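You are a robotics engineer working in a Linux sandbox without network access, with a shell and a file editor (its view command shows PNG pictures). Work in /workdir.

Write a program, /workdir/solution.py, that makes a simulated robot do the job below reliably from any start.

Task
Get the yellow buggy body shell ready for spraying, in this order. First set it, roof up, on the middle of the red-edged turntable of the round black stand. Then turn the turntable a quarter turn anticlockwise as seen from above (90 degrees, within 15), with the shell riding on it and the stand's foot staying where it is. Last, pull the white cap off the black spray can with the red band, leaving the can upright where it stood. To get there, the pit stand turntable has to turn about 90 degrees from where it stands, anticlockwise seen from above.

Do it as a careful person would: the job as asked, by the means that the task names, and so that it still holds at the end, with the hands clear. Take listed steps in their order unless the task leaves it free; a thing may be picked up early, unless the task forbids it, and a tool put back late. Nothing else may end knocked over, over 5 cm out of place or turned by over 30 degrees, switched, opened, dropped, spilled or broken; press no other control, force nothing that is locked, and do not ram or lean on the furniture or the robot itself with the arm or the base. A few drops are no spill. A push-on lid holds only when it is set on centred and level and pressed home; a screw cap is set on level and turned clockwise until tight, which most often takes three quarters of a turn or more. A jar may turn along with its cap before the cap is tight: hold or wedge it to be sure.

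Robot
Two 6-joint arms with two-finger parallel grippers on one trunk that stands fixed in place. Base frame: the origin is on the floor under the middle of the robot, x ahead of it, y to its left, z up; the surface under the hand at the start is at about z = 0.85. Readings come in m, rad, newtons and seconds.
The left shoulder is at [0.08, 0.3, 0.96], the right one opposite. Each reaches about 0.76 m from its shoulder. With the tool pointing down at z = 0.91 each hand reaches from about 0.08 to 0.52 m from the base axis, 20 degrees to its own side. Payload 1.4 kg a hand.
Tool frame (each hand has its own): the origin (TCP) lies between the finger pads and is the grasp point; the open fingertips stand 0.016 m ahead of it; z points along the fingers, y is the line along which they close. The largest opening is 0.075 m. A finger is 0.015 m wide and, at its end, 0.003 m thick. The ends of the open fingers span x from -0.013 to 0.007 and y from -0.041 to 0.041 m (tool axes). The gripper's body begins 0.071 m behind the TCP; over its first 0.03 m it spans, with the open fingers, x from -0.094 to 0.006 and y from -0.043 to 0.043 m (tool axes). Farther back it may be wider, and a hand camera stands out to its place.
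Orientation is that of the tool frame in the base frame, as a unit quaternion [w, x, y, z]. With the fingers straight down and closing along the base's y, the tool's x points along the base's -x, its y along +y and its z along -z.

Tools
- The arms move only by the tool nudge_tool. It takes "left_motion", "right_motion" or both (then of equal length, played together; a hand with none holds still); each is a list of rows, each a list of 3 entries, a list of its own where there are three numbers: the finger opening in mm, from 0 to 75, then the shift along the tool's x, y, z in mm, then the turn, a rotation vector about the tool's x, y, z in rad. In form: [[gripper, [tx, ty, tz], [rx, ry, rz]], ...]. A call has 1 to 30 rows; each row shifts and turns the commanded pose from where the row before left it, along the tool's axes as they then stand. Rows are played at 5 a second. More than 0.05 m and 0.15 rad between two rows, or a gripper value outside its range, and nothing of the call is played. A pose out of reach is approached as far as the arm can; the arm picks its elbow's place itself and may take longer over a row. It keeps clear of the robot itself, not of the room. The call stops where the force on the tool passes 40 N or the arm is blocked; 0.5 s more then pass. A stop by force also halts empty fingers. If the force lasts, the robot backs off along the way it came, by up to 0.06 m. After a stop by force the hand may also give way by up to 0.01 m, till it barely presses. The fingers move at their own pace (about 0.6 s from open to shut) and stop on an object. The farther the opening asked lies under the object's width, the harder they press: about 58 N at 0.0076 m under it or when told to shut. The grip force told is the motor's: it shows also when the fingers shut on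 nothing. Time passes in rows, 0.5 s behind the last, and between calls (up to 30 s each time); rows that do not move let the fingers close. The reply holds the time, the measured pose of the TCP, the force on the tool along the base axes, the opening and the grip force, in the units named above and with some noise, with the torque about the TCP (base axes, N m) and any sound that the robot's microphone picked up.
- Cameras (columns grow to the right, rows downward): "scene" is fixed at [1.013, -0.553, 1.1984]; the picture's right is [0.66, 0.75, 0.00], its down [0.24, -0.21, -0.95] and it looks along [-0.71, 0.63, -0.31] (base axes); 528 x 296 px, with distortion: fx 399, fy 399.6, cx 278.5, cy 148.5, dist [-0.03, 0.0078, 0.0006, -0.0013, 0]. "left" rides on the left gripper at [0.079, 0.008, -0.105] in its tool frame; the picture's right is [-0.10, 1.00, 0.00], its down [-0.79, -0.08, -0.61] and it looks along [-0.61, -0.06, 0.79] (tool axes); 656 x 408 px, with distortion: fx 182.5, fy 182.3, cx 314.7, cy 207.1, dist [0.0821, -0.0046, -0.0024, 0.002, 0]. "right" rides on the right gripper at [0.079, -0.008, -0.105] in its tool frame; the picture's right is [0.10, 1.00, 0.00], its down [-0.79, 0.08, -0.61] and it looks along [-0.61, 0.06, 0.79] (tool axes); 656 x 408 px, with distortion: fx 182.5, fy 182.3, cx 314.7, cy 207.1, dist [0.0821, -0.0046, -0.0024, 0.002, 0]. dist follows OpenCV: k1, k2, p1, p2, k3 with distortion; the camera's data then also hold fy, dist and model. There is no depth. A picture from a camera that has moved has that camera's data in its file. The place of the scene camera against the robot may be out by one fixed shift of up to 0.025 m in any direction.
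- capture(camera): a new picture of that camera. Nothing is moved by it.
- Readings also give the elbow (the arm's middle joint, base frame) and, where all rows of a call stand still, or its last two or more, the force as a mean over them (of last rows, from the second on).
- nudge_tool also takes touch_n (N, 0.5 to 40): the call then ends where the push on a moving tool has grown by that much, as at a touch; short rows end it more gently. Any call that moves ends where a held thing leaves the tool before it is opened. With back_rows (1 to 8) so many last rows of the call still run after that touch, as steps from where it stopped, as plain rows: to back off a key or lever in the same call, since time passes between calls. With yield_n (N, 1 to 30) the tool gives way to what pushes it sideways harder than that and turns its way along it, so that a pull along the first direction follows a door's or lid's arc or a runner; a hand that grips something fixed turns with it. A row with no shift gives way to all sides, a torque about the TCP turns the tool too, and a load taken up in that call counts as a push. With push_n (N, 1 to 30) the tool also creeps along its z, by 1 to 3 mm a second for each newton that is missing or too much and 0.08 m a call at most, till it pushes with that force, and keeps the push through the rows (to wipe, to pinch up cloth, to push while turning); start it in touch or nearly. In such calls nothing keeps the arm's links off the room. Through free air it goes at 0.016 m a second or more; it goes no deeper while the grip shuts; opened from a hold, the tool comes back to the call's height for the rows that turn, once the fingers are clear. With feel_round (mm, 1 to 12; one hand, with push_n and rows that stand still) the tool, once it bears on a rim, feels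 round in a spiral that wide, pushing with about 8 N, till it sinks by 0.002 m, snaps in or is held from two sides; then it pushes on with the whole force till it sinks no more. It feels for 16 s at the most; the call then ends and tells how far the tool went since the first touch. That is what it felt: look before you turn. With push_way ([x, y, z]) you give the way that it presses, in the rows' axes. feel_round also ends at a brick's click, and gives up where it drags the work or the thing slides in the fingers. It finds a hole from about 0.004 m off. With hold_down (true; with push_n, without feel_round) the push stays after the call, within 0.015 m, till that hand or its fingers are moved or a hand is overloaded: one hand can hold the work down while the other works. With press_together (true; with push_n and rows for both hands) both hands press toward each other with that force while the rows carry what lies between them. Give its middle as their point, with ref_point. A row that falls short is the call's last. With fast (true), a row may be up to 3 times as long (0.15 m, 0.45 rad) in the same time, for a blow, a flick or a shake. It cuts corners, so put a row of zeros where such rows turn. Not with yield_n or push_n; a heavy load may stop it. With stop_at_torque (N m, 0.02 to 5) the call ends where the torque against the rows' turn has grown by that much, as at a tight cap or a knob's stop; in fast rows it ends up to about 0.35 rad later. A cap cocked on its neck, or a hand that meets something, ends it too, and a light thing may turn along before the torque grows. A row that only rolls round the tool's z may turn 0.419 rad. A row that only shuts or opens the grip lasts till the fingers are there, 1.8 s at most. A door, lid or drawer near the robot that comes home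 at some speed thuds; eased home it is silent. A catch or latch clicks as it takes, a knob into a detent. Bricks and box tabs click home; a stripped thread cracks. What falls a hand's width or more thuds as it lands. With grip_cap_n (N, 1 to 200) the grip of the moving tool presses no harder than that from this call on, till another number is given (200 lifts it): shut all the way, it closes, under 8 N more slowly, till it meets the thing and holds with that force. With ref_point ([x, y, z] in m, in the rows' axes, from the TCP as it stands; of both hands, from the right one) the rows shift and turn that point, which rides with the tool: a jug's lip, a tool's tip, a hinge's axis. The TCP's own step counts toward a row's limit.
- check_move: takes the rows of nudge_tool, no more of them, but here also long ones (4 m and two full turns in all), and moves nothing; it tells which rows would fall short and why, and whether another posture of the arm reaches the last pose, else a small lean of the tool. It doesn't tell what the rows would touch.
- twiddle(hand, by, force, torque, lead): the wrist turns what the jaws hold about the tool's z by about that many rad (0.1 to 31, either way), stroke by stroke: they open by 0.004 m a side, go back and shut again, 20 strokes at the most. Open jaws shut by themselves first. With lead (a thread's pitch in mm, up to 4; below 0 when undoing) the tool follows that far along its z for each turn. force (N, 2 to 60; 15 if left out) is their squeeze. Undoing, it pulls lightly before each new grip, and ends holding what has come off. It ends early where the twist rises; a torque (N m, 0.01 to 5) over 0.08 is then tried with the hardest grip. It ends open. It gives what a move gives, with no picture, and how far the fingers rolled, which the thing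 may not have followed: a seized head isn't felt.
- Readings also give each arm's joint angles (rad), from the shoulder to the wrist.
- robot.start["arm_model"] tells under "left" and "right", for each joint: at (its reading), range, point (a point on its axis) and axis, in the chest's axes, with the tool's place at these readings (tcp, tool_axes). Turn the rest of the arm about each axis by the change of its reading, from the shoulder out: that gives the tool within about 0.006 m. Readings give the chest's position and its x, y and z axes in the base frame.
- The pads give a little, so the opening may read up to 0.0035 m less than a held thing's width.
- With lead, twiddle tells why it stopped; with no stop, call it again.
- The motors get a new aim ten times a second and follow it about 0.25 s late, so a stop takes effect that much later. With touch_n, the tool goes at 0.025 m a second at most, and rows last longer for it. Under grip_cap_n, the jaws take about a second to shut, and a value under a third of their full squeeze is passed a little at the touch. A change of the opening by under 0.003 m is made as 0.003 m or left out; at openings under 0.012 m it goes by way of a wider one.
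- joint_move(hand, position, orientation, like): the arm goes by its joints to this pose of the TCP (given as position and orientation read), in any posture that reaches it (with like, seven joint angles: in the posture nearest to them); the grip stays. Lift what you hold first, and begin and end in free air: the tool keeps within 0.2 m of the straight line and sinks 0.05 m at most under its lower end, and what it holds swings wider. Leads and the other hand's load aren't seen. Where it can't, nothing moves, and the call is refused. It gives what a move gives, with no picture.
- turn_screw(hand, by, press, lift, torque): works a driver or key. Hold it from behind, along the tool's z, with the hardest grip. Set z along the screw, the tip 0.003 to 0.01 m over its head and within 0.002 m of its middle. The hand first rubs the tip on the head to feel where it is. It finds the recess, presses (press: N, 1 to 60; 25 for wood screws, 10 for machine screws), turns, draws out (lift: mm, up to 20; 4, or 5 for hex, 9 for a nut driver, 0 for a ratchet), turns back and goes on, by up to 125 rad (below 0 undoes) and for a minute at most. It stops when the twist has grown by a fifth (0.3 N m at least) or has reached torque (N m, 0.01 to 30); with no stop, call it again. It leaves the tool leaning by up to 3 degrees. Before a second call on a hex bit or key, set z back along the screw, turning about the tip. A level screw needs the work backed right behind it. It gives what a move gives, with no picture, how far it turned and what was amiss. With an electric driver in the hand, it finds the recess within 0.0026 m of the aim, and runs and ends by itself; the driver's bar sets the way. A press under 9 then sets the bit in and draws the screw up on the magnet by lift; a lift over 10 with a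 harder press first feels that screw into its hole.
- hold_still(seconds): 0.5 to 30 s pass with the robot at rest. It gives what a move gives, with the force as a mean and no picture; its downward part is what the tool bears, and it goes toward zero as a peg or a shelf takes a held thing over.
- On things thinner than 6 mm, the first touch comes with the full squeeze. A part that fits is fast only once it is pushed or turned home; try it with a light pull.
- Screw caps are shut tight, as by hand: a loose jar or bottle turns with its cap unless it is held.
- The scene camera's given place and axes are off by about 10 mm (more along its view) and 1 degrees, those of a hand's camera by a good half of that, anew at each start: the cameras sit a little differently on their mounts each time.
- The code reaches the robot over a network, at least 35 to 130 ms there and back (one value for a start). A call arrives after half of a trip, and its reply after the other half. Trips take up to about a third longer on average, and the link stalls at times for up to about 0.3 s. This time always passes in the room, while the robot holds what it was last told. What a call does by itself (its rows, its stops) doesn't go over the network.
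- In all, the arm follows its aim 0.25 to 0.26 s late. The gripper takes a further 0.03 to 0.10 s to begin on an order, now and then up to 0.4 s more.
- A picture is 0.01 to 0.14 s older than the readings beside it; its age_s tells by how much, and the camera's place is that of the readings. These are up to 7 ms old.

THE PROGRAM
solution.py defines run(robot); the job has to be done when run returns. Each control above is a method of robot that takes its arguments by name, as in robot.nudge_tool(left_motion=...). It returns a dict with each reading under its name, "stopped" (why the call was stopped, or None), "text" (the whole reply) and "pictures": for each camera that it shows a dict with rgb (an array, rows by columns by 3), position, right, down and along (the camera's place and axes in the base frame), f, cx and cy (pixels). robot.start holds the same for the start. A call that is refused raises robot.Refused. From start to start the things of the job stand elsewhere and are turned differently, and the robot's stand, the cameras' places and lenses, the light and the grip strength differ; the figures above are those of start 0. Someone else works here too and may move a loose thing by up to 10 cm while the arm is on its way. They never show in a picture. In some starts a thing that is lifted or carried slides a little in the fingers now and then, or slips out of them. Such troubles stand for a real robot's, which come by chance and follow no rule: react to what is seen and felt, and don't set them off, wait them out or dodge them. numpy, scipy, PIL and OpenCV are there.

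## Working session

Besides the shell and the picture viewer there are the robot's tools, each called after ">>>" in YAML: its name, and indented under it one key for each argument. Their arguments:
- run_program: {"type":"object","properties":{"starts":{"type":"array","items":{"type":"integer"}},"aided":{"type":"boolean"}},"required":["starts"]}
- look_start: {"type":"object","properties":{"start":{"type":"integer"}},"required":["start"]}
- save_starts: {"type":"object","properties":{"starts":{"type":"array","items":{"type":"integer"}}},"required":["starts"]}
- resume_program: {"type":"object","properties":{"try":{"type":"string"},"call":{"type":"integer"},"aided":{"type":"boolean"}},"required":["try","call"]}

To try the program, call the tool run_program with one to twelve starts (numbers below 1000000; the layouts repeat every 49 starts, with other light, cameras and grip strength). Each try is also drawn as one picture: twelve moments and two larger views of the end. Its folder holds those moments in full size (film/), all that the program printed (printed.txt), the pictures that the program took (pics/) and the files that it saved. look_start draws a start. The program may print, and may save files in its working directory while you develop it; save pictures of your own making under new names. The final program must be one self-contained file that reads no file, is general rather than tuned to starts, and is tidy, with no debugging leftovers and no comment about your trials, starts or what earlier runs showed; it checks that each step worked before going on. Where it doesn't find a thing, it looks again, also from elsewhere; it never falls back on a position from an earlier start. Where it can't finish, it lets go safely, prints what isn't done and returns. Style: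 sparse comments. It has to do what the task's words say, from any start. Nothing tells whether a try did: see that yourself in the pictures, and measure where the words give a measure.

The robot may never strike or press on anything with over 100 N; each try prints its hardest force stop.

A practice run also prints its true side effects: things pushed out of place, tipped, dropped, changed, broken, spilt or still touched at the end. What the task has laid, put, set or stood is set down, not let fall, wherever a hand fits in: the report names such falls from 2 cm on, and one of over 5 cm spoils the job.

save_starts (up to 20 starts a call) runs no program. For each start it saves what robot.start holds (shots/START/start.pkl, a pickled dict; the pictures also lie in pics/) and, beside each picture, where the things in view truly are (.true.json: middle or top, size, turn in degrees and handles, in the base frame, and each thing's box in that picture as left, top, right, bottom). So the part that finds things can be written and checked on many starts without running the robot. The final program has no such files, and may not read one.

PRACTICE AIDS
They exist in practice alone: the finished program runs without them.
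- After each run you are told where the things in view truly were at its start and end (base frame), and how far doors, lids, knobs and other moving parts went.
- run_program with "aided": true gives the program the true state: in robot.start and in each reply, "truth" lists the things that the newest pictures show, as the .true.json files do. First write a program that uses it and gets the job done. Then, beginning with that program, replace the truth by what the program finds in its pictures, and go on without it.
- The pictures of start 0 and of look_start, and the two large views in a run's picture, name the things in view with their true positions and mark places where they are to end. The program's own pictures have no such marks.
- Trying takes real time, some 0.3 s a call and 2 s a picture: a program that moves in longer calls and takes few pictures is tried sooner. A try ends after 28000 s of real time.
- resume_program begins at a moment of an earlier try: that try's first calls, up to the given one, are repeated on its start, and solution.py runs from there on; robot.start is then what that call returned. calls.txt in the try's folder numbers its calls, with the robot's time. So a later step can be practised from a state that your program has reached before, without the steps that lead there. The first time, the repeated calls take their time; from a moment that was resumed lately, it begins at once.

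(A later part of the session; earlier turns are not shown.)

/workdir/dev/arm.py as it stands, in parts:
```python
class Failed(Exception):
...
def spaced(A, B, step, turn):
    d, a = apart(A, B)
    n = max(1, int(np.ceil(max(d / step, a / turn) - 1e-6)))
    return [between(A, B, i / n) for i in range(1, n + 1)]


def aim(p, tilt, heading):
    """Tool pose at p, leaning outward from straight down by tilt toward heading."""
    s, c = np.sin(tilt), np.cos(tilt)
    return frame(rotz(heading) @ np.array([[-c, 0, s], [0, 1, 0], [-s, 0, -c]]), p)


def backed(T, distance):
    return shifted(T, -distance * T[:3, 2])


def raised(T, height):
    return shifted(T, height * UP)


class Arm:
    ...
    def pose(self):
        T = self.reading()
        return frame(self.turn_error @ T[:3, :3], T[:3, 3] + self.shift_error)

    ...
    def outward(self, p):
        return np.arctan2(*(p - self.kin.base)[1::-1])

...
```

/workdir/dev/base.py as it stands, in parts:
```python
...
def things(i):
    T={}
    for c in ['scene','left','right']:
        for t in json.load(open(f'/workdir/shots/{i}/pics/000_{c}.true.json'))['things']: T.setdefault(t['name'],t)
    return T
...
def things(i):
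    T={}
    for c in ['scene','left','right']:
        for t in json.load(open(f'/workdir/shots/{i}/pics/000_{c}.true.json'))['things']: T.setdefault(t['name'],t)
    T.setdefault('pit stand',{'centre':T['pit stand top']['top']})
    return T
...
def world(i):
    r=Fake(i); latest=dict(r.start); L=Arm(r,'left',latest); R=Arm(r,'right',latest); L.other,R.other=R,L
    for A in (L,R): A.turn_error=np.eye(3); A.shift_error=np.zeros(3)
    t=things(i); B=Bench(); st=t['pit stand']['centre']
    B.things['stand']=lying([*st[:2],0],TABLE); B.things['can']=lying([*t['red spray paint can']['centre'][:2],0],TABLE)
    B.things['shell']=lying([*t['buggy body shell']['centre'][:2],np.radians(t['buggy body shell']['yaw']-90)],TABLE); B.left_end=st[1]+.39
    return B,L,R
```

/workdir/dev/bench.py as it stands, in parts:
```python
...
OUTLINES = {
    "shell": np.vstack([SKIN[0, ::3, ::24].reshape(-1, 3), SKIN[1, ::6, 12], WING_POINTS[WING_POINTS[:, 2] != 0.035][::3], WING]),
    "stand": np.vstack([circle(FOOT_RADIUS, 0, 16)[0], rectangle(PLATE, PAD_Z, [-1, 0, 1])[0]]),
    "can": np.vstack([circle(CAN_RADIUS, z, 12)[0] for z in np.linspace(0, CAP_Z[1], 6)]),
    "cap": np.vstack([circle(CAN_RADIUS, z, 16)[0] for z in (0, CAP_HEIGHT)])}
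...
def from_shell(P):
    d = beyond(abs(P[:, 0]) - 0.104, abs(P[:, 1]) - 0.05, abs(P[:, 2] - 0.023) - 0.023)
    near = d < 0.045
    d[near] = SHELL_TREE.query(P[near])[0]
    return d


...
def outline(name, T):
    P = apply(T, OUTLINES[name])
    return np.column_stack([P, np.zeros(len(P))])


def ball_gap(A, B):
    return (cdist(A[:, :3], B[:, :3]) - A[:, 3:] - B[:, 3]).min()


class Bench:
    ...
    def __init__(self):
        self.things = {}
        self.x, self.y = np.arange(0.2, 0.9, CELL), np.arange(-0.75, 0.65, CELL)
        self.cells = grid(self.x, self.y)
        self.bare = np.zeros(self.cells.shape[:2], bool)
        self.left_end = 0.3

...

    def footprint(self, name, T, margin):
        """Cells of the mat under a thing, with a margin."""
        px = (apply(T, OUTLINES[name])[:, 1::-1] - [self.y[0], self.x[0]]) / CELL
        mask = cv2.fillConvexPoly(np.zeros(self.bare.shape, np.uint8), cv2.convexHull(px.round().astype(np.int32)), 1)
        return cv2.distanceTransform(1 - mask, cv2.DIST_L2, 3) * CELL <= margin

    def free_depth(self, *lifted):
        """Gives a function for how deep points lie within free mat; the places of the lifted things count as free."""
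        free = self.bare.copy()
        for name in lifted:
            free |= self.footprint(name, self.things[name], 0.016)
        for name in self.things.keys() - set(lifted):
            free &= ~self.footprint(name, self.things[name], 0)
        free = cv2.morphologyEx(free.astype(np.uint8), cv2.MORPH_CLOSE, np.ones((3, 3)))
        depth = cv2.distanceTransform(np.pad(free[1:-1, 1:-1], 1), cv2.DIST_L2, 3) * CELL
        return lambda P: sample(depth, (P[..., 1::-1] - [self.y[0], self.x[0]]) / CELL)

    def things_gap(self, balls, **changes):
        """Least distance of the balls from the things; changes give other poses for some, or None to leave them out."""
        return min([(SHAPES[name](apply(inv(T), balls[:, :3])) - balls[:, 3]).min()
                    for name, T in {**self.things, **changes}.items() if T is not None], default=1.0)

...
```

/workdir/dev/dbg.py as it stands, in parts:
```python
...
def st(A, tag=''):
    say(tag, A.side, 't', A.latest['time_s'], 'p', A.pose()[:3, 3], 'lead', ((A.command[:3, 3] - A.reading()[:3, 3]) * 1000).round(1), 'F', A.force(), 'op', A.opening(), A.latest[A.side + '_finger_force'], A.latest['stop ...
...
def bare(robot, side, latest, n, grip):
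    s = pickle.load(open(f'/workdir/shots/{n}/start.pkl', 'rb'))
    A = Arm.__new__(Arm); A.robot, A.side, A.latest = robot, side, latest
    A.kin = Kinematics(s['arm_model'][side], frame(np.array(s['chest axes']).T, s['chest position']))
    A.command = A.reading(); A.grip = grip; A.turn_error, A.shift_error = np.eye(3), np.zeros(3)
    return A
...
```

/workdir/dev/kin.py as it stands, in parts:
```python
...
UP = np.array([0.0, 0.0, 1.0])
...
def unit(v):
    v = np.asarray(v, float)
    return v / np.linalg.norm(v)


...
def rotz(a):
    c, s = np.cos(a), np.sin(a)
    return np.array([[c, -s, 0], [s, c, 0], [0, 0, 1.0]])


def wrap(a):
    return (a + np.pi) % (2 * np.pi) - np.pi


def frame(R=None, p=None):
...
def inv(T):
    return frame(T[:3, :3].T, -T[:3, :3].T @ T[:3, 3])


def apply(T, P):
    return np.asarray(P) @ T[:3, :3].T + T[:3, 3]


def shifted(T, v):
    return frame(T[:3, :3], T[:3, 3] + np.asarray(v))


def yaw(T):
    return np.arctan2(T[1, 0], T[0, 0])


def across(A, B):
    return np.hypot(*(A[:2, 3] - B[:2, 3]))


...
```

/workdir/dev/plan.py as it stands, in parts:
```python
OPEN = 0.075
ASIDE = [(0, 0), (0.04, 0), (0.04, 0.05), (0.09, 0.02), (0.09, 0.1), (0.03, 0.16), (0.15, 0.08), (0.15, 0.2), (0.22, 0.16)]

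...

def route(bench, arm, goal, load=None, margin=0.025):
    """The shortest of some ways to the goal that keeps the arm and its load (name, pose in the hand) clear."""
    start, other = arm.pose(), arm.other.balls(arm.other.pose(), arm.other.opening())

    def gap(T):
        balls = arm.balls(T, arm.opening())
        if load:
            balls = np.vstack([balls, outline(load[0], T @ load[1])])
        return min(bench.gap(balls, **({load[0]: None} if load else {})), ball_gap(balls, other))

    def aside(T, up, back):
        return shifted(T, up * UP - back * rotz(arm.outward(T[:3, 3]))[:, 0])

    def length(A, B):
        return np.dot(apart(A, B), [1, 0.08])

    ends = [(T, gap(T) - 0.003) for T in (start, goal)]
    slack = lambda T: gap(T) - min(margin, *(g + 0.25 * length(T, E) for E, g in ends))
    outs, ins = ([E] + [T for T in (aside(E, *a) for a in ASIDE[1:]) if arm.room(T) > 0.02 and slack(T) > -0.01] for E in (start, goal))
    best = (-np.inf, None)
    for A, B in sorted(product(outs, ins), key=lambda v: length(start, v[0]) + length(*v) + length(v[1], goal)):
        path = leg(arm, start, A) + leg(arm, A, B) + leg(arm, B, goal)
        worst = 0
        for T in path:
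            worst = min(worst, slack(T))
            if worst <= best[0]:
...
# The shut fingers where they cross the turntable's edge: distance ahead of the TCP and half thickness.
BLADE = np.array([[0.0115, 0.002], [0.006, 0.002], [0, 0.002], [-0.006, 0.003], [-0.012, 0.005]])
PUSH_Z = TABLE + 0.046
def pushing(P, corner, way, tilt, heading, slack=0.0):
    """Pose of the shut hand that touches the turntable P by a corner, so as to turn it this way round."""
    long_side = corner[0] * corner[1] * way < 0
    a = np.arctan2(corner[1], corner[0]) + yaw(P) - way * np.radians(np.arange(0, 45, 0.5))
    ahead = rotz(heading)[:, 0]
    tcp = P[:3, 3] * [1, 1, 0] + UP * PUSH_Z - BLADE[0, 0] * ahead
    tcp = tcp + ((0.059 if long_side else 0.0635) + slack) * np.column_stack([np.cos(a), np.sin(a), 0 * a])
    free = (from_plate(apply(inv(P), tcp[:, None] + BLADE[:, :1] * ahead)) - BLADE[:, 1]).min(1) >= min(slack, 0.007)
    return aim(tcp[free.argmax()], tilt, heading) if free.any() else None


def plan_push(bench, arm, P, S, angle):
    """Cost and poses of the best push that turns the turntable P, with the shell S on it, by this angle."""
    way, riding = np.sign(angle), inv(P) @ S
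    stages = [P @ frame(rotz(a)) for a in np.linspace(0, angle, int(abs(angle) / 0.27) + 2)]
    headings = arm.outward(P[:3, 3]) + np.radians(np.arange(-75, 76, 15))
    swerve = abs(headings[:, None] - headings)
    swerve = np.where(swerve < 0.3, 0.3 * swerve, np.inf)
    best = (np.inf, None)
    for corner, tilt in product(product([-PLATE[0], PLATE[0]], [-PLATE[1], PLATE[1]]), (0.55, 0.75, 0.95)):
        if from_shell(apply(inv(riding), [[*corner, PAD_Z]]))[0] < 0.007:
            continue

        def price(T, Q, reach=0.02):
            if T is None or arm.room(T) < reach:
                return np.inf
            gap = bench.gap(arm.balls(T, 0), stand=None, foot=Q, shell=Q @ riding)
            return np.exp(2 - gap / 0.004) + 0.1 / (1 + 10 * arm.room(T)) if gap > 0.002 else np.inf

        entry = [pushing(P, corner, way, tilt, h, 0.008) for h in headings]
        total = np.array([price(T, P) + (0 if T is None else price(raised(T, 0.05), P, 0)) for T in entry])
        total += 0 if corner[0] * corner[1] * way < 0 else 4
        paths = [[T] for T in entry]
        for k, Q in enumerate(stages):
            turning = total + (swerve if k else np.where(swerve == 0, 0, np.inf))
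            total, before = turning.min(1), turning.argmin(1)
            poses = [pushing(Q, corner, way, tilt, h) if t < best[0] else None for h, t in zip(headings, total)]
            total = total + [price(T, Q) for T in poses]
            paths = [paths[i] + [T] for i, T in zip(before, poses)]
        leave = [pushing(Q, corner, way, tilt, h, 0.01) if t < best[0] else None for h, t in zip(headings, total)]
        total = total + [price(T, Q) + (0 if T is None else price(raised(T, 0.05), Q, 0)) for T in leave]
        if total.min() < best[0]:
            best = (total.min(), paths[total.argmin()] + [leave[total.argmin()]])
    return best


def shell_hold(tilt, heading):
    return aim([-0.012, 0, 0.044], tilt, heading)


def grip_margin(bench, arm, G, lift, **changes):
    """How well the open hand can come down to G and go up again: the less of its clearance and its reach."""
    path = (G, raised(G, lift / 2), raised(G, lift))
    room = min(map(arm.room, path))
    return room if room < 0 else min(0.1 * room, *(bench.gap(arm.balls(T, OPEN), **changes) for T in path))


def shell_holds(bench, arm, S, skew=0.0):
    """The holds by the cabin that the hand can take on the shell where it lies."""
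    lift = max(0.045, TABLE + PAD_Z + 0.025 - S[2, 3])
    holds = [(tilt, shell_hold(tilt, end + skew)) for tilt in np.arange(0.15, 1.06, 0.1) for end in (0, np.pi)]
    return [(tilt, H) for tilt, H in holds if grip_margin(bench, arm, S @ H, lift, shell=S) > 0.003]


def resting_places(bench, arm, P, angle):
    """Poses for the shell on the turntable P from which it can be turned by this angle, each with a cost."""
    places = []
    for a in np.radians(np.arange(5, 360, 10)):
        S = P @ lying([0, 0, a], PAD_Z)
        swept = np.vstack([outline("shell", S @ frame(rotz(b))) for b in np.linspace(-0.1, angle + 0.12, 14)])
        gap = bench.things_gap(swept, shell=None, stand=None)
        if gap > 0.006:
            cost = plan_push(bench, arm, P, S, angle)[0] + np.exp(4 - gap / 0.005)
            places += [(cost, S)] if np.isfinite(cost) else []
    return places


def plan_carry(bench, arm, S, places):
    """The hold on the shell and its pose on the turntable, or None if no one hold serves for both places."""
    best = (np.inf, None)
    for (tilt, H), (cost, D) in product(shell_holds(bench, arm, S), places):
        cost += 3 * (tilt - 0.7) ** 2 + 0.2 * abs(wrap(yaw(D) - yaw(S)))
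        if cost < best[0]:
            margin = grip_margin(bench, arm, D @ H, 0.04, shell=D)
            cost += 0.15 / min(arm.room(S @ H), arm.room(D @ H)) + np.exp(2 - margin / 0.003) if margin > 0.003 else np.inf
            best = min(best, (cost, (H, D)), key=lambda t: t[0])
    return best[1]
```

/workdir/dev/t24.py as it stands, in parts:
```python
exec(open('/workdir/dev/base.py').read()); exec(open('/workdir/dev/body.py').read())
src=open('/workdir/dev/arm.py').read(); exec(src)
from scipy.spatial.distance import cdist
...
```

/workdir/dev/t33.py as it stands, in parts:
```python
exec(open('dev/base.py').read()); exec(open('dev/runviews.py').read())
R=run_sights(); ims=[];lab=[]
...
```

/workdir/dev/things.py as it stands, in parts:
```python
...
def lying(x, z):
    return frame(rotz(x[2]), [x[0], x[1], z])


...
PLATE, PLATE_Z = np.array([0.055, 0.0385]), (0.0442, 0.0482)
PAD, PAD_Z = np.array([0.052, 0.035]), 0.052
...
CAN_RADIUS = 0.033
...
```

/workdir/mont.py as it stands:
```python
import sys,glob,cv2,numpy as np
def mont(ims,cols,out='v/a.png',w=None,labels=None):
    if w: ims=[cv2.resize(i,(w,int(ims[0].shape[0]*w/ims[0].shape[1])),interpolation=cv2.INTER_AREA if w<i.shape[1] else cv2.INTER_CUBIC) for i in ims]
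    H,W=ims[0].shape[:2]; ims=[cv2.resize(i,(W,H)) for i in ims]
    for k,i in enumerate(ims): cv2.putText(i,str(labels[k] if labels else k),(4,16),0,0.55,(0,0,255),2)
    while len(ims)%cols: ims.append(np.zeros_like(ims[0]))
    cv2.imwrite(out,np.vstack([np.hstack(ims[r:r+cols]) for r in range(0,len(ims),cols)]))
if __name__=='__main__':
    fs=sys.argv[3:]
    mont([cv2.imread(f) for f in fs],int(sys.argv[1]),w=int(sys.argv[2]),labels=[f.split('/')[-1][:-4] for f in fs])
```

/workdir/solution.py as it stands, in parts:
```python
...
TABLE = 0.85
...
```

```bash
cd /workdir; python3 - <<'EOF'
s=open('dev/plan.py').read()
s=s[:s.index('def shell_hold(')]
s+='''def shell_hold(tilt, heading):
    return aim([-0.012, 0, 0.044], tilt, heading)


def margin(bench, arm, path, **changes):
    """The less of the open hand's clearance and of its reach to spare, along these poses."""
    room = min(map(arm.room, path))
    return room if room < 0 else min(0.1 * room, *(bench.gap(arm.balls(T, OPEN), **changes) for T in path))


def descent(G, height=HOVER):
    return [raised(G, height), raised(G, height / 2), G]


def shell_holds(bench, arm, S, skew=0.0):
    """The holds by the cabin that the hand can take on the shell where it lies."""
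    holds = [shell_hold(tilt, end + skew) for tilt in np.arange(0.15, 1.06, 0.1) for end in (0, np.pi)]
    return [H for H in holds if margin(bench, arm, descent(S @ H), shell=None if skew else S) > 0.004]


def sweep_gap(bench, S, P, angle):
    """How near the shell S comes to the can while the turntable P turns by this angle, and a little more."""
    turns = np.linspace(-0.1 * np.sign(angle), angle + 0.12 * np.sign(angle), 24)
    return bench.things_gap(np.vstack([outline("shell", P @ frame(rotz(a)) @ inv(P) @ S) for a in turns]), shell=None, stand=None)


def resting_places(bench, arm, P, angle):
    """Poses for the shell on the turntable P from which it can be turned by this angle, each with a cost."""
    def nearness(S):
        gap = sweep_gap(bench, S, P, angle)
        return np.exp(3 - gap / 0.004) + (across(S, P) / 0.004) ** 2 if gap > 0.002 else np.inf

    places = []
    for a in np.radians(np.arange(5, 360, 10)):
        S = min((P @ lying([0, 0, a], PAD_Z) @ frame(p=[-back, 0, 0]) for back in np.arange(0, 0.0071, 0.001)), key=nearness)
        if np.isfinite(nearness(S)):
            places.append((nearness(S) + plan_push(bench, arm, P, S, angle)[0], S))
    return [(cost, S) for cost, S in places if np.isfinite(cost)]


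def plan_carry(bench, arm, S, places):
    """The hold on the shell and its pose on the turntable, or None if no one hold serves for both places."""
    best = (np.inf, None)
    for H, (cost, D) in product(shell_holds(bench, arm, S), places):
        cost += 3 * (tilt_of(H) - 0.7) ** 2 + 0.2 * abs(wrap(yaw(D) - yaw(S)))
        if cost < best[0]:
            spare = margin(bench, arm, descent(D @ H), shell=D)
            cost += 0.15 / min(arm.room(S @ H), arm.room(D @ H)) + np.exp(2 - spare / 0.003) if spare > 0.004 else np.inf
            best = min(best, (cost, (H, D)), key=lambda t: t[0])
    return best[1]


def plan_drag(bench, arm, S, places):
    """Hand poses that pinch the shell, askew if need be, and slide it over bare mat to where it can be carried from."""
    depth, pivot = bench.free_depth("shell"), frame(p=[-0.012, 0, 0])
    moves = sorted(product(np.arange(-0.1, 0.03, 0.02), np.arange(-0.06, 0.07, 0.02), np.radians(range(-90, 91, 15))),
                   key=lambda m: np.hypot(m[0], m[1]) + 0.03 * abs(m[2]))
    is_free = lambda path: all(depth(apply(T, OUTLINES["shell"])).min() > 0.004 for T in path)
    plans = []
    for skew in sorted(np.radians(range(-40, 41, 10)), key=abs):
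        A = S @ pivot @ frame(rotz(skew)) @ inv(pivot)
        holds = [inv(A) @ S @ H for H in shell_holds(bench, arm, S, skew)]
        if not holds or not is_free(spaced(S, A, 0.01, 0.1)):
            continue
        for dx, dy, turn in moves:
            M = lying([A[0, 3] + dx, A[1, 3] + dy, yaw(A) + turn], TABLE)
            if abs(np.sin(yaw(M) - arm.outward(M[:3, 3]))) > 0.72 or not is_free([M]):
                continue
            via = shifted(A, [dx, dy, 0])
            path = spaced(A, via, 0.015, 0.15) + spaced(via, M, 0.015, 0.15)
            if is_free(path) and plan_carry(bench, arm, M, places):
                spare = lambda H: margin(bench, arm, [T @ H for T in path] + descent(M @ H), shell=None)
                H = max(holds, key=spare)
                if spare(H) > 0.004:
                    plans.append((np.hypot(dx, dy) + 0.03 * abs(turn) + 0.2 * abs(skew), [T @ H for T in (A, via, M)]))
                    break
        if len(plans) > 2:
            break
    return min(plans, key=lambda t: t[0])[1] if plans else None


BODY_HOLD, CAP_HOLD, STANDOFF = 0.112, 0.181, 0.08


def approach(G):
    return [backed(G, STANDOFF), backed(G, STANDOFF / 2), G]


def can_holds(bench, arm, C, *others):
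    """Level holds on the can's body that also serve at its other places, each with its margin."""
    holds = [backed(aim(UP * BODY_HOLD, 1.55, arm.outward(C[:3, 3]) + a), 0.003) for a in np.radians(range(-80, 31, 8))]
    spare = [min(margin(bench, arm, approach(T @ H) + [raised(T @ H, 0.02)], can=None) for T in (C, *others)) for H in holds]
    return [(m, H) for m, H in zip(spare, holds) if m > 0.006]


def plan_uncap(bench, left, right, C, home):
    """Holds on the can at C, on its body for the left hand and on its cap for the right; or None."""
    if right.room(aim(C[:3, 3] + UP * (CAP_HOLD + 0.05), 1.4, right.outward(C[:3, 3]))) < 0 < right.kin.far(C) - 0.6:
        return None
    bodies = [(m, G, left.balls(C @ G, OPEN)) for m, G in can_holds(bench, left, C, home)]
    best = (np.inf, None)
    for tilt, a in product(np.arange(0.9, 1.41, 0.1), np.radians(range(-30, 61, 10))):
        H = aim(UP * CAP_HOLD, tilt, right.outward(C[:3, 3]) + a)
        path = approach(C @ H) + [raised(C @ H, 0.05)]
        spare = margin(bench, right, path, can=None)
        if spare > 0.006:
            balls = np.vstack([right.balls(T, OPEN) for T in path[1:3]])
            for m, G, holder in bodies:
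                gap = ball_gap(balls, holder)
                cost = 4 * max(tilt - 1, 0) ** 2 + sum(np.exp(1 - g / 0.008) for g in (gap, spare, m))
                best = min(best, (cost if gap > 0.004 else np.inf, (G, H)), key=lambda t: t[0])
    return best[1]


def can_shifts(bench, C):
    """Places near the can, nearest first, that it can be moved to over bare mat."""
    depth = bench.free_depth("can")
    steps = np.arange(-0.12, 0.121, 0.015)
    for d in sorted(product(steps, steps, [0]), key=np.linalg.norm)[1:]:
        M = shifted(C, d)
        path = spaced(C, M, 0.01, 1)
        if all(depth(T[None, :3, 3])[0] > CAN_RADIUS + 0.004 for T in path) and bench.things_gap(outline("can", M), can=None) > 0.03:
            yield M


CAP_DOWN_TILT = 0.95


def plan_cap_place(bench, arm, height):
    """The hand's pose that sets the cap, held at this height over its rim, on the nearest roomy patch of mat."""
    spots = bench.cells[::8, ::8].reshape(-1, 3)
    depth = bench.free_depth()(spots)
    cost = np.linalg.norm((spots - arm.pose()[:3, 3])[:, :2], axis=1) - 6 * np.minimum(depth, 0.075)
    for i in np.argsort(cost):
        if depth[i] > CAN_RADIUS + 0.012:
            for a in (0, -0.35, 0.35, -0.7, 0.7):
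                T = aim(spots[i] + UP * height, CAP_DOWN_TILT, arm.outward(spots[i]) + a)
                behind = T[:3, 3] - np.outer(np.arange(0.04, 0.17, 0.02), unit(T[:3, 2] * [1, 1, 0]))
                on_mat = behind[behind[:, 0] > bench.front_edge() + 0.03]
                if (bench.free_depth_at(on_mat) > 0.02).all() and min(map(arm.room, descent(T, 0.07))) > 0.1 and \\
                        min(bench.things_gap(arm.balls(U, OPEN)) for U in descent(T, 0.07)) > 0.03:
                    return T
    raise Failed("no free place for the cap")
'''
s=s.replace("OPEN = 0.075\n","OPEN, HOVER = 0.075, 0.04\n").replace('margin=0.025):','space=0.025):').replace('min(margin, *(g','min(space, *(g')
s=s.replace('''    if right.room(aim(C[:3, 3] + UP * (CAP_HOLD + 0.05), 1.4, right.outward(C[:3, 3]))) < 0 < right.kin.far(C) - 0.6:
        return None
''','')
s=s.replace('''    depth = bench.free_depth()(spots)
''','''    free, front = bench.free_depth(), bench.x[bench.bare.any(1)].min(initial=1)
    depth = free(spots)
''').replace('bench.front_edge()','front').replace('bench.free_depth_at(','free(')
open('dev/plan.py','w').write(s)
s=open('dev/arm.py').read()
s=s.replace('def backed(','''def tilt_of(T):
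    return np.arccos(-T[2, 2])


def heading_of(T):
    return np.arctan2(-T[0, 1], T[1, 1])


def backed(''')
open('dev/arm.py','w').write(s)
s=open('dev/base.py').read()
s=s.replace("    return B,L,R","""    X,Y=B.cells[...,0]-st[0],B.cells[...,1]-st[1]
    rect=lambda x0,x1,y0,y1:(X>x0)&(X<x1)&(Y>y0)&(Y<y1)
    B.bare=rect(-.175,.3,-.65,.39)&~rect(.135,1,-.5,-.27)&~rect(.09,.16,-.04,.15)&~rect(.13,1,.17,1)&~rect(.18,1,-.14,-.085)
    for n in B.things: B.bare&=~B.footprint(n,B.things[n],.008); B.bare&=~B.footprint(n,shifted(B.things[n],[.02,0,0]),.004)
    for A in (L,R): A.latest[A.side+'_position']=[.33,A.kin.base[1],1.11]
    return B,L,R""")
open('dev/base.py','w').write(s)
EOF
cat > dev/t34.py <<'EOF'
exec(open('dev/base.py').read())
deg=lambda a:int(round(np.degrees(a)))
for i in map(int,sys.argv[1:]):
    B,L,R=world(i); t0=time.time(); P=B.things['stand']; S=B.things['shell']; C=B.things['can']
    pl=resting_places(B,R,P,np.pi/2)
    c=plan_carry(B,R,S,pl); line=f"{i} "
    if not c:
        d=plan_drag(B,R,S,pl)
        if d is None: print(i,'NO DRAG',len(pl),flush=True); continue
        sk=wrap(2*(heading_of(d[0])-yaw(S)))/2
        M=d[-1]@inv(d[0])@S@frame(p=[-.012,0,0])@frame(rotz(sk))@frame(p=[.012,0,0])
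        line+=f"DRAG skew {deg(sk)} tilt {deg(tilt_of(d[0]))} {(d[-1]-d[0])[:2,3].round(2)} {deg(heading_of(d[0]))}>{deg(heading_of(d[-1]))} "; c=plan_carry(B,R,M,pl)
    H,D=c; k,path=plan_push(B,R,P,D,np.pi/2)
    line+=f"tilt {deg(tilt_of(H))} D {deg(yaw(D))} off {across(D,P)*1000:.0f} gap {sweep_gap(B,D,P,np.pi/2)*1000:.0f} push {k:.1f} t{deg(tilt_of(path[0]))} {deg(heading_of(path[0]))}>{deg(heading_of(path[-1]))}"
    B.things['shell']=P@frame(rotz(np.pi/2))@inv(P)@D; B.things['stand']=P@frame(rotz(np.pi/2))
    u=plan_uncap(B,L,R,C,C)
    if u is None:
        for M in can_shifts(B,C):
            u=plan_uncap(B,L,R,M,C)
            if u: line+=f' | SHIFT {(M-C)[:2,3].round(3)}'; C=M; break
    line+=f" | L {deg(heading_of(u[0]))} R {deg(heading_of(u[1]))} t{deg(tilt_of(u[1]))} g{1000*ball_gap(L.balls(C@u[0],.075),R.balls(C@u[1],.075)):.0f}" if u else ' | NO UNCAP'
    if u:
        R.latest['right_position']=list(C[:3,3]+UP*.23)
        try: line+=f" | cap {(plan_cap_place(B,R,.034)-P)[:2,3].round(2)}"
        except Failed as e: line+=str(e)
    print(line,f'{time.time()-t0:.0f}s',flush=True)
EOF
export OMP_NUM_THREADS=1 OPENBLAS_NUM_THREADS=1
python3 dev/t34.py $(seq 0 2 48) > /tmp/a.txt 2>&1 & python3 dev/t34.py $(seq 1 2 47) > /tmp/b.txt 2>&1; wait; sort -n /tmp/a.txt /tmp/b.txt
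```

```text
0 tilt 43 D -135 off 0 gap 85 push 6.6 t54 -16>44 | L -62 R 55 t74 g8 | cap [-0.08  0.2 ] 8s
1 tilt 54 D -135 off 0 gap 97 push 6.6 t54 -21>39 | SHIFT [-0.015  0.   ] | L -68 R 44 t80 g5 | cap [-0.1   0.15] 5s
2 tilt 49 D -135 off 0 gap 68 push 6.6 t54 -12>48 | L -53 R 81 t74 g14 | cap [-0.13  0.16] 7s
3 tilt 60 D -135 off 0 gap 83 push 6.7 t54 -2>43 | SHIFT [-0.015  0.   ] | L -57 R 57 t80 g7 | cap [-0.12  0.15] 4s
4 tilt 49 D -135 off 0 gap 74 push 6.6 t54 -19>41 | L -65 R 66 t69 g14 | cap [-0.1  -0.11] 7s
5 tilt 49 D -135 off 0 gap 28 push 7.4 t54 11>41 | L -67 R 64 t57 g14 | cap [-0.1  -0.11] 7s
6 tilt 43 D 45 off 0 gap 113 push 6.7 t54 -9>36 | L -52 R 78 t57 g14 | cap [-0.1  -0.11] 8s
7 tilt 49 D -135 off 0 gap 156 push 6.6 t54 -19>41 | SHIFT [-0.06  -0.045] | L -59 R 56 t80 g7 | cap [-0.07  0.24] 9s
8 NO DRAG 26
9 DRAG skew -20 tilt 49 [-0.03  0.  ] 80>50 tilt 43 D 55 off 0 gap 179 push 6.7 t54 -31>44 | L -47 R 76 t74 g11 | cap [-0.03  0.2 ] 8s
10 DRAG skew -20 tilt 49 [-0.03  0.  ] 78>48 tilt 49 D 45 off 0 gap 23 push 7.2 t54 -4>41 | L -73 R 62 t63 g14 | cap [-0.11  0.26] 7s
11 tilt 49 D -135 off 0 gap 68 push 6.7 t54 -15>45 | SHIFT [-0.03 -0.03] | L -61 R 53 t80 g6 | cap [-0.08  0.18] 6s
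12 tilt 49 D -135 off 0 gap 131 push 6.7 t54 -15>45 | SHIFT [-0.075 -0.06 ] | L -58 R 57 t80 g7 | cap [-0.08  0.21] 9s
13 tilt 37 D 55 off 0 gap 177 push 6.7 t54 -31>44 | SHIFT [-0.015 -0.03 ] | L -56 R 59 t80 g7 | cap [-0.03  0.21] 8s
14 NO DRAG 25
15 tilt 49 D -135 off 0 gap 116 push 6.6 t54 -12>48 | L -47 R 75 t74 g11 | cap [-0.11  0.15] 7s
16 tilt 49 D -135 off 0 gap 140 push 6.7 t54 -15>45 | L -47 R 76 t74 g11 | cap [-0.11  0.15] 5s
17 NO DRAG 7
18 NO DRAG 10
19 NO DRAG 12
20 tilt 49 D 45 off 0 gap 167 push 6.8 t54 -19>41 | L -55 R 61 t80 g7 | cap [-0.08  0.18] 7s
21 NO DRAG 27
22 tilt 54 D 55 off 0 gap 48 push 7.3 t54 13>43 | L -65 R 65 t74 g14 | cap [-0.1  -0.11] 4s
23 tilt 49 D 55 off 0 gap 111 push 6.6 t54 -24>36 | L -65 R 67 t57 g14 | cap [-0.1  -0.11] 8s
24 tilt 54 D -135 off 0 gap 116 push 6.6 t54 -21>39 | SHIFT [-0.015  0.   ] | L -59 R 56 t80 g7 | cap [-0.1   0.15] 5s
25 tilt 49 D 45 off 0 gap 159 push 6.8 t54 -19>41 | SHIFT [-0.06  -0.045] | L -60 R 55 t80 g7 | cap [-0.05  0.23] 9s
26 tilt 54 D -135 off 0 gap 57 push 6.6 t54 -25>35 | L -75 R 45 t80 g9 | cap [-0.08  0.26] 6s
27 tilt 43 D -135 off 0 gap 135 push 6.6 t54 -16>44 | L -46 R 85 t69 g14 | cap [-0.11  0.15] 8s
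28 tilt 43 D 55 off 0 gap 81 push 7.1 t54 11>41 | L -66 R 68 t57 g14 | cap [-0.11 -0.03] 7s
29 tilt 49 D 55 off 0 gap 18 push 6.7 t54 -19>41 | L -68 R 57 t74 g12 | cap [-0.08  0.18] 7s
30 tilt 49 D -135 off 0 gap 66 push 6.7 t54 0>45 | L -57 R 70 t69 g13 | cap [-0.1  -0.11] 6s
31 tilt 49 D -135 off 0 gap 121 push 6.7 t54 -15>45 | L -47 R 73 t80 g9 | cap [-0.11  0.15] 6s
32 tilt 32 D 55 off 0 gap 139 push 6.7 t54 -22>38 | L -62 R 63 t80 g12 | cap [-0.06  0.31] 8s
33 tilt 54 D -135 off 0 gap 170 push 6.6 t54 -21>39 | SHIFT [-0.06  -0.045] | L -57 R 57 t80 g7 | cap [-0.08  0.21] 7s
34 tilt 49 D -135 off 0 gap 125 push 6.6 t54 -25>35 | L -65 R 64 t74 g13 | cap [-0.1   0.15] 6s
35 tilt 54 D 65 off 7 gap 6 push 4.9 t54 9>24 | L -71 R 66 t74 g14 | cap [-0.12  0.18] 3s
36 tilt 49 D -135 off 0 gap 149 push 6.6 t54 -19>41 | SHIFT [-0.03 -0.03] | L -58 R 57 t80 g7 | cap [-0.08  0.21] 8s
37 tilt 43 D -135 off 0 gap 159 push 6.6 t54 -19>41 | L -48 R 72 t80 g10 | cap [-0.1   0.16] 7s
38 NO DRAG 29
39 tilt 43 D -135 off 0 gap 112 push 6.6 t54 -16>44 | L -54 R 76 t57 g14 | cap [-0.1  -0.11] 8s
40 tilt 54 D -135 off 0 gap 48 push 6.6 t54 -25>35 | L -76 R 45 t80 g10 | cap [-0.08  0.26] 6s
41 tilt 54 D 155 off 0 gap 3 push 10.2 t54 50>50 | L -74 R 53 t69 g13 | cap [-0.1   0.25] 3s
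42 NO DRAG 29
43 tilt 54 D -135 off 0 gap 78 push 6.6 t54 -25>35 | L -70 R 61 t69 g14 | cap [-0.12 -0.06] 6s
44 tilt 43 D 45 off 0 gap 61 push 6.7 t54 -24>36 | L -70 R 59 t69 g14 | cap [-0.08  0.29] 7s
45 tilt 49 D 45 off 0 gap 186 push 6.8 t54 -21>39 | SHIFT [-0.045 -0.03 ] | L -56 R 59 t80 g7 | cap [-0.08  0.21] 6s
46 tilt 54 D 55 off 0 gap 74 push 7.0 t54 9>39 | L -71 R 64 t63 g14 | cap [-0.1  -0.11] 5s
47 tilt 37 D 55 off 0 gap 83 push 6.6 t54 -24>36 | L -70 R 62 t63 g14 | cap [-0.11  0.15] 7s
48 NO DRAG 29
```

```bash
cd /workdir; cat > dev/t35.py <<'EOF'
exec(open('dev/base.py').read())
deg=lambda a:int(round(np.degrees(a)))
B,L,R=world(18); P=B.things['stand']; S=B.things['shell']
print(R.kin.length,R.kin.base,R.kin.lead,R.kin.offset)
for hz in (0.044,0.05):
  for tilt in (0.95,1.05,1.1,1.15,1.25):
    H=aim([-0.012,0,hz],tilt,0)
    print(hz,tilt,'pick',round(margin(B,R,descent(S@H),shell=S),4),[[round(R.room(raised(P@lying([0,0,np.radians(a)],PAD_Z)@H,h)),2) for h in (0,0.025,0.04)] for a in (35,45,55)])
print([(deg(yaw(S)),round(k,1)) for k,S in resting_places(B,R,P,np.pi/2)])
for i in (18,17):
  B,L,R=world(i); P=B.things['stand']
  for a in (45,55,65):
    S=P@lying([0,0,np.radians(a)],PAD_Z)
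    for tilt in (.55,.75,.95):
        row=[]
        for h in np.radians(np.arange(-15,61,15)):
            T=pushing(P,(-PLATE[0],PLATE[1]),1,tilt,h,0.008)
            row.append(None if T is None else (round(R.room(T),2),round(R.room(raised(T,.05)),2),int(1000*B.gap(R.balls(T,0),stand=None,foot=P,shell=S))))
        print(i,a,tilt,str(row).replace('np.float64',''))
EOF
python3 dev/t35.py | sed 's/np.float64//g'
```

```text
[0.264  0.2522 0.074 ] [ 0.0601 -0.3     0.9602] 0.02000024839849131 [ 0.044  -0.      0.1663]
0.044 0.95 pick 0.0136 [[(-0.05), (-0.33), (-0.38)], [(-0.15), (-0.35), (-0.4)], [(-0.35), (-0.42), (-0.46)]]
0.044 1.05 pick 0.0119 [[(0.33), (0.22), (0.13)], [(0.29), (0.18), (0.08)], [(0.17), (0.01), (-0.18)]]
0.044 1.1 pick 0.0049 [[(0.44), (0.36), (0.29)], [(0.41), (0.33), (0.26)], [(0.31), (0.2), (0.12)]]
0.044 1.15 pick -0.0019 [[(0.54), (0.47), (0.42)], [(0.51), (0.44), (0.39)], [(0.42), (0.34), (0.27)]]
0.044 1.25 pick -0.0154 [[(0.69), (0.64), (0.6)], [(0.67), (0.62), (0.58)], [(0.59), (0.53), (0.49)]]
0.05 0.95 pick 0.0177 [[(-0.12), (-0.35), (-0.4)], [(-0.3), (-0.37), (-0.42)], [(-0.37), (-0.43), (-0.48)]]
0.05 1.05 pick 0.0179 [[(0.31), (0.19), (0.09)], [(0.27), (0.14), (0.04)], [(0.14), (-0.05), (-0.31)]]
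0.05 1.1 pick 0.0109 [[(0.43), (0.33), (0.27)], [(0.4), (0.3), (0.23)], [(0.29), (0.17), (0.08)]]
0.05 1.15 pick 0.0041 [[(0.52), (0.45), (0.39)], [(0.5), (0.42), (0.36)], [(0.4), (0.31), (0.24)]]
0.05 1.25 pick -0.0094 [[(0.68), (0.63), (0.59)], [(0.66), (0.6), (0.56)], [(0.58), (0.51), (0.47)]]
[(95, (10.9)), (105, (7.4)), (115, (6.8)), (125, (7.9)), (135, (9.4)), (145, (9.1)), (-115, (12.1)), (-105, (9.2)), (-95, (7.9)), (-85, (7.2))]
18 45 0.55 [((-1.29), (-1.44), 12), ((-1.1), (-1.24), 12), ((-1.02), (-1.16), 13), ((-1.11), (-1.25), 6), None, None]
18 45 0.75 [((-1.05), (-1.19), 15), ((-0.77), (-0.91), 14), ((-0.64), (-0.77), 8), ((-0.7), (-0.82), 8), None, None]
18 45 0.95 [((-0.82), (-0.94), 16), ((-0.48), (-0.59), 15), ((-0.31), (-0.42), 8), ((-0.34), (-0.44), 8), None, None]
18 55 0.55 [((-1.29), (-1.44), 12), ((-1.1), (-1.24), 12), ((-1.02), (-1.16), 12), ((-1.11), (-1.25), 8), None, None]
18 55 0.75 [((-1.05), (-1.19), 15), ((-0.77), (-0.91), 14), ((-0.64), (-0.77), 13), ((-0.7), (-0.82), 8), None, None]
18 55 0.95 [((-0.82), (-0.94), 15), ((-0.48), (-0.59), 15), ((-0.31), (-0.42), 14), ((-0.34), (-0.44), 8), None, None]
18 65 0.55 [((-1.29), (-1.44), 11), ((-1.1), (-1.24), 11), ((-1.02), (-1.16), 12), ((-1.11), (-1.25), 6), None, None]
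18 65 0.75 [((-1.05), (-1.19), 14), ((-0.77), (-0.91), 14), ((-0.64), (-0.77), 13), ((-0.7), (-0.82), 7), None, None]
18 65 0.95 [((-0.82), (-0.94), 15), ((-0.48), (-0.59), 14), ((-0.31), (-0.42), 14), ((-0.34), (-0.44), 7), None, None]
17 45 0.55 [((0.26), (-0.17), -18), ((0.48), (0.24), -8), ((0.53), (0.31), -4), ((0.39), (0.11), -6), None, None]
17 45 0.75 [((0.6), (0.42), -12), ((0.82), (0.67), -2), ((0.9), (0.76), -3), ((0.82), (0.67), -5), None, None]
17 45 0.95 [((0.77), (0.72), -9), ((0.97), (0.97), -2), ((1.17), (1.07), 0), ((1.12), (1.01), -2), None, None]
17 55 0.55 [((0.26), (-0.17), -18), ((0.48), (0.24), -8), ((0.53), (0.31), -4), ((0.39), (0.11), -6), None, None]
17 55 0.75 [((0.6), (0.42), -12), ((0.82), (0.67), -2), ((0.9), (0.76), -3), ((0.82), (0.67), -5), None, None]
17 55 0.95 [((0.77), (0.72), -9), ((0.97), (0.97), -2), ((1.17), (1.07), 0), ((1.12), (1.01), -2), None, None]
17 65 0.55 [((0.26), (-0.17), -18), ((0.48), (0.24), -8), ((0.53), (0.31), -4), ((0.39), (0.11), -6), None, None]
17 65 0.75 [((0.6), (0.42), -12), ((0.82), (0.67), -2), ((0.9), (0.76), -3), ((0.82), (0.67), -5), None, None]
17 65 0.95 [((0.77), (0.72), -9), ((0.97), (0.97), -2), ((1.17), (1.07), 0), ((1.12), (1.01), -2), None, None]
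```

```bash
cd /workdir; python3 - <<'EOF'
s=open('dev/plan.py').read()
s=s.replace("BLADE = np.array([[0.0115, 0.002], [0.006, 0.002], [0, 0.002], [-0.006, 0.003], [-0.012, 0.005]])",
"BLADE = np.array([[0.0125, 0.0015], [0.01, 0.002], [0.007, 0.0025], [0.004, 0.003], [0.001, 0.004], [-0.005, 0.006]])")
s=s.replace("((0.059 if long_side else 0.0635) + slack)","((0.057 if long_side else 0.0605) + slack)")
s=s.replace(">= min(slack, 0.007)",">= min(slack, 0.008) - 0.002")
s=s.replace("(0.55, 0.75, 0.95)):","(0.65, 0.85, 1.05)):").replace("raised(T, 0.05), P, 0","raised(T, HOVER), P, 0").replace("raised(T, 0.05), Q, 0","raised(T, HOVER), Q, 0")
s=s.replace("tilt, h, 0.008)","tilt, h, 0.01)")
s=s.replace("def plan_push(bench, arm, P, S, angle):","def plan_push(bench, arm, P, S, angle, short_side=4.0):")
s=s.replace('''        if from_shell(apply(inv(riding), [[*corner, PAD_Z]]))[0] < 0.007:
            continue
''','''        handicap = 0 if corner[0] * corner[1] * way < 0 else short_side
        if from_shell(apply(inv(riding), [[*corner, PAD_Z]]))[0] < 0.007 or handicap >= best[0]:
            continue
''').replace("        total += 0 if corner[0] * corner[1] * way < 0 else 4\n","        total += handicap\n")
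a=s.index('    def nearness(S):'); b=s.index('def plan_carry')
s=s[:a]+'''    places = []
    for a in np.radians(np.arange(5, 360, 10)):
        S = P @ lying([0, 0, a], PAD_Z)
        gap = sweep_gap(bench, S, P, angle)
        if gap > 0.008:
            places.append((np.exp(3 - gap / 0.004) + plan_push(bench, arm, P, S, angle, np.inf)[0], S))
    return [(cost, S) for cost, S in places if np.isfinite(cost)]


'''+s[b:]
s=s.replace('''def sweep_gap(bench, S, P, angle):
    """How near the shell S comes to the can while the turntable P turns by this angle, and a little more."""
    turns = np.linspace(-0.1 * np.sign(angle), angle + 0.12 * np.sign(angle), 24)
    return bench.things_gap(np.vstack([outline("shell", P @ frame(rotz(a)) @ inv(P) @ S) for a in turns]), shell=None, stand=None)
''','''def sweep(S, P, angle):
    """Where the shell S passes while the turntable P turns by this angle, and a little more."""
    turns = np.linspace(-0.1 * np.sign(angle), angle + 0.12 * np.sign(angle), 24)
    return np.vstack([outline("shell", P @ frame(rotz(a)) @ inv(P) @ S) for a in turns])
''').replace("sweep_gap(bench, S, P, angle)","bench.things_gap(sweep(S, P, angle), shell=None, stand=None)")
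s=s.replace("def plan_uncap(bench, left, right, C, home):","def plan_uncap(bench, left, right, C, home, steepest=1.5):").replace("np.arange(0.9, 1.41, 0.1)","np.arange(0.9, steepest + 0.01, 0.1)").replace("raised(C @ H, 0.05)","raised(C @ H, 0.04)")
s=s.replace("    bodies = [(m, G, left.balls(C @ G, OPEN)) for m, G in can_holds(bench, left, C, home)]\n","""    if right.room(aim(C[:3, 3] + UP * CAP_HOLD, steepest, right.outward(C[:3, 3]))) < 0.1:
        return None
    bodies = [(m, G, left.balls(C @ G, OPEN)) for m, G in can_holds(bench, left, C, home)]
""")
s=s.replace("np.arange(-0.12, 0.121, 0.015)","np.arange(-0.135, 0.136, 0.015)")
open('dev/plan.py','w').write(s)
s=open('dev/bench.py').read()
s=s.replace('''    def footprint(self, name, T, margin):
        """Cells of the mat under a thing, with a margin."""
        px = (apply(T, OUTLINES[name])[:, 1::-1] - [self.y[0], self.x[0]]) / CELL
''','''    def footprint(self, name, margin, shadow=False):
        """Cells of the mat under a thing, with a margin; and those that it hid from the last look at it."""
        P = apply(self.things[name], OUTLINES[name])
        if shadow:
            eye = self.eyes[name]
            P = np.vstack([P, P + (P - eye) * np.minimum((P[:, 2:] - TABLE) / np.maximum(eye[2] - P[:, 2:], 1e-3), 0.4)])
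        px = (P[:, 1::-1] - [self.y[0], self.x[0]]) / CELL
''').replace("self.footprint(name, self.things[name], 0.016)",'self.footprint(name, 0.016, shadow=name == "shell")').replace("self.footprint(name, self.things[name], 0)","self.footprint(name, 0)").replace("        self.things = {}\n","        self.things, self.eyes = {}, {}\n")
open('dev/bench.py','w').write(s)
s=open('dev/base.py').read()
s=s.replace("    for n in B.things: B.bare&=~B.footprint(n,B.things[n],.008); B.bare&=~B.footprint(n,shifted(B.things[n],[.02,0,0]),.004)\n","    for n in B.things: B.eyes[n]=B.things[n][:3,3]+[-.18,0,.2]; B.bare&=~B.footprint(n,.006,True)\n")
open('dev/base.py','w').write(s)
EOF
cat > dev/t34.py <<'EOF'
exec(open('dev/base.py').read())
deg=lambda a:int(round(np.degrees(a)))
def way(B,R,S,P):
    pl=resting_places(B,R,P,np.pi/2); c=plan_carry(B,R,S,pl)
    if c or not pl: return c,''
    d=plan_drag(B,R,S,pl)
    if d is None: return None,''
    sk=wrap(2*(heading_of(d[0])-yaw(S)))/2
    M=d[-1]@inv(d[0])@S@frame(p=[-.012,0,0])@frame(rotz(sk))@frame(p=[.012,0,0])
    return plan_carry(B,R,M,pl),f"DRAG skew {deg(sk)} tilt {deg(tilt_of(d[0]))} {(d[-1]-d[0])[:2,3].round(2)} {deg(heading_of(d[0]))}>{deg(heading_of(d[-1]))} "
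for i in map(int,sys.argv[1:]):
    B,L,R=world(i); t0=time.time(); P=B.things['stand']; S=B.things['shell']; C=home=B.things['can']
    c,line=way(B,R,S,P); line=f'{i} '+line
    if not c:
        del B.things['can']; c,l=way(B,R,S,P); line+=l
        if not c: print(i,'NO WAY',flush=True); continue
        H,D=c; k,path=plan_push(B,R,P,D,np.pi/2); B.things['can']=C
        balls=np.vstack([sweep(D,P,np.pi/2),R.balls(D@H,OPEN)]+[R.balls(T,0) for T in path])
        C=next(M for M in can_shifts(B,C) if B.things_gap(balls,can=M,shell=None,stand=None)>0.02 and can_holds(B,L,C,M)); B.things['can']=C
        line+=f'CLEAR {(C-home)[:2,3].round(3)} '
    H,D=c; k,path=plan_push(B,R,P,D,np.pi/2)
    line+=f"tilt {deg(tilt_of(H))} D {deg(yaw(D))} gap {B.things_gap(sweep(D,P,np.pi/2),shell=None,stand=None)*1000:.0f} push {k:.1f} t{deg(tilt_of(path[0]))} {deg(heading_of(path[0]))}>{deg(heading_of(path[-1]))}"
    B.things['shell']=P@frame(rotz(np.pi/2))@inv(P)@D; B.things['stand']=P@frame(rotz(np.pi/2))
    line+=f" home {1000*B.things_gap(outline('can',home),can=None):.0f}"
    u=plan_uncap(B,L,R,C,home)
    if u is None:
        for M in can_shifts(B,C):
            u=plan_uncap(B,L,R,M,home,1.3)
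            if u: line+=f' | SHIFT {(M-C)[:2,3].round(3)}'; C=M; break
    line+=f" | L {deg(heading_of(u[0]))} R {deg(heading_of(u[1]))} t{deg(tilt_of(u[1]))} g{1000*ball_gap(L.balls(C@u[0],.075),R.balls(C@u[1],.075)):.0f}" if u else ' | NO UNCAP'
    print(line,f'{time.time()-t0:.0f}s',flush=True)
EOF
export OMP_NUM_THREADS=1 OPENBLAS_NUM_THREADS=1
python3 dev/t34.py 1 3 7 8 9 10 11 12 13 14 17 18 19 > /tmp/a.txt 2>&1 & python3 dev/t34.py 21 24 25 29 33 35 36 38 41 42 45 48 > /tmp/b.txt 2>&1; wait; sort -n /tmp/a.txt /tmp/b.txt
```

```text
1 tilt 54 D -135 gap 97 push 8.4 t60 -21>39 home 100 | L -68 R 53 t86 g9 3s
3 tilt 60 D -135 gap 83 push 8.5 t60 -17>43 home 84 | L -57 R 67 t86 g11 2s
7 tilt 49 D -135 gap 156 push 8.5 t60 -19>41 home 173 | SHIFT [-0.06 -0.06] | L -61 R 55 t74 g8 4s
8 DRAG skew -30 tilt 49 [ 0. -0.] 53>38 tilt 54 D -135 gap 64 push 8.4 t60 -21>39 home 72 | L -70 R 50 t86 g9 3s
9 DRAG skew 10 tilt 37 [0.01 0.01] -70>-25 tilt 43 D -135 gap 169 push 8.4 t60 -31>44 home 169 | L -47 R 76 t74 g11 5s
10 DRAG skew 10 tilt 43 [0.01 0.01] -72>-27 tilt 49 D -135 gap 12 push 8.7 t60 -4>41 home 15 | L -73 R 62 t63 g14 4s
11 tilt 49 D -135 gap 68 push 8.4 t60 -15>45 home 93 | SHIFT [-0.045 -0.03 ] | L -61 R 54 t74 g8 4s
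12 tilt 49 D -135 gap 131 push 8.4 t60 -15>45 home 153 | SHIFT [-0.075 -0.075] | L -60 R 56 t74 g8 4s
13 tilt 37 D 55 gap 177 push 8.5 t60 -16>44 home 195 | SHIFT [-0.045 -0.03 ] | L -57 R 60 t74 g9 5s
14 DRAG skew 40 tilt 54 [0. 0.] -45>-45 tilt 54 D -135 gap 57 push 9.0 t60 9>39 home 66 | L -71 R 63 t63 g14 3s
17 CLEAR [-0.03   0.075] tilt 49 D 55 gap 85 push 8.4 t60 -19>41 home 29 | L -60 R 67 t63 g13 4s
18 NO WAY
19 CLEAR [-0.015  0.045] tilt 49 D -135 gap 32 push 8.5 t60 -19>41 home 29 | L -66 R 60 t74 g13 4s
21 DRAG skew -10 tilt 49 [-0.01  0.  ] 77>47 tilt 49 D 55 gap 13 push 11.1 t60 26>41 home 33 | L -74 R 61 t57 g14 7s
24 tilt 54 D -135 gap 116 push 8.4 t60 -21>39 home 117 | L -58 R 65 t86 g11 3s
25 tilt 49 D 55 gap 159 push 8.4 t60 -19>41 home 185 | SHIFT [-0.06 -0.06] | L -61 R 54 t74 g8 4s
29 tilt 49 D 55 gap 18 push 8.4 t60 -19>41 home 58 | L -68 R 57 t74 g12 2s
33 tilt 54 D -135 gap 170 push 8.4 t60 -21>39 home 176 | SHIFT [-0.09  -0.045] | L -58 R 59 t74 g8 4s
35 CLEAR [-0.015  0.03 ] tilt 54 D 55 gap 31 push 8.3 t60 -21>39 home 41 | L -68 R 69 t74 g14 4s
36 tilt 49 D -135 gap 149 push 8.5 t60 -19>41 home 160 | SHIFT [-0.045 -0.045] | L -60 R 57 t74 g8 4s
38 DRAG skew -10 tilt 49 [ 0.01 -0.  ] 77>47 tilt 49 D -135 gap 151 push 8.5 t60 -19>41 home 151 | L -51 R 74 t69 g13 4s
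41 CLEAR [-0.015  0.03 ] tilt 54 D -135 gap 32 push 8.3 t60 -25>35 home 3 | L -72 R 56 t69 g14 29s
42 DRAG skew -20 tilt 49 [ 0. -0.] 66>36 tilt 49 D -135 gap 108 push 8.4 t60 -24>36 home 129 | L -71 R 50 t80 g10 4s
45 tilt 54 D 55 gap 186 push 8.3 t60 -21>39 home 184 | SHIFT [-0.075 -0.03 ] | L -56 R 61 t74 g9 4s
48 DRAG skew -20 tilt 49 [-0.  0.] 65>35 tilt 49 D 55 gap 120 push 8.4 t60 -19>41 home 114 | L -61 R 68 t74 g13 4s
```

```bash
cd /workdir; sed -i 's/0.057 if long_side/0.058 if long_side/' dev/plan.py; cat > dev/t35.py <<'EOF'
exec(open('dev/base.py').read())
deg=lambda a:int(round(np.degrees(a)))
B,L,R=world(18); P=B.things['stand']
for a in (45,55):
    S=P@lying([0,0,np.radians(a)],PAD_Z)
    for tilt in (1.05,):
      for sl in (0.01,0):
        row=[]
        for h in np.radians(np.arange(5,61,10)):
            T=pushing(P,(-PLATE[0],PLATE[1]),1,tilt,h,sl)
            row.append(None if T is None else (round(R.room(T),2),round(R.room(raised(T,.04)),2),int(1000*B.gap(R.balls(T,0),stand=None,foot=P,shell=S))))
        print(a,tilt,sl,row)
    for A in (R,L):
        k,path=plan_push(B,A,P,S,np.pi/2); print(A.side,k,path and (deg(tilt_of(path[0])),[deg(heading_of(T)) for T in path]))
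pl=resting_places(B,R,P,np.pi/2); print([(deg(yaw(S)),round(k,1)) for k,S in pl],len(shell_holds(B,R,B.things['shell'])))
EOF
python3 dev/t35.py | sed 's/np.float64//g'
```

```text
45 1.05 0.01 [((-0.01), (-0.33), 13), ((0.18), (-0.01), 9), ((0.29), (0.15), 0), ((0.31), (0.18), 7), ((0.24), (0.09), -5), ((0.06), (-0.3), -7)]
45 1.05 0 [((-0.07), (-0.35), 7), ((0.21), (0.03), 0), ((0.31), (0.17), -1), ((0.32), (0.19), -1), ((0.24), (0.08), -7), ((-0.01), (-0.33), -8)]
right inf None
left 7.149307113914175 (60, [-20, -20, -20, -20, -5, 10, 25, 25, 25])
55 1.05 0.01 [((-0.01), (-0.33), 13), ((0.18), (-0.01), 13), ((0.29), (0.15), 13), ((0.31), (0.18), 10), ((0.24), (0.09), 0), ((0.06), (-0.3), -8)]
55 1.05 0 [((-0.07), (-0.35), 7), ((0.21), (0.03), 5), ((0.31), (0.17), 5), ((0.32), (0.19), 0), ((0.24), (0.08), -8), ((-0.01), (-0.33), -5)]
right 7.699380040175291 (60, [21, 21, 6, 6, 6, 21, 36, 36, 36])
left 6.859574213700941 (60, [-20, -20, -20, -5, 10, 25, 25, 25, 25])
[(55, (7.7)), (65, (9.6)), (75, (10.4)), (85, (14.8)), (-175, (17.7)), (-165, (12.9)), (-155, (8.8)), (-145, (8.5)), (-135, (7.8)), (-125, (10.3))] 3
```

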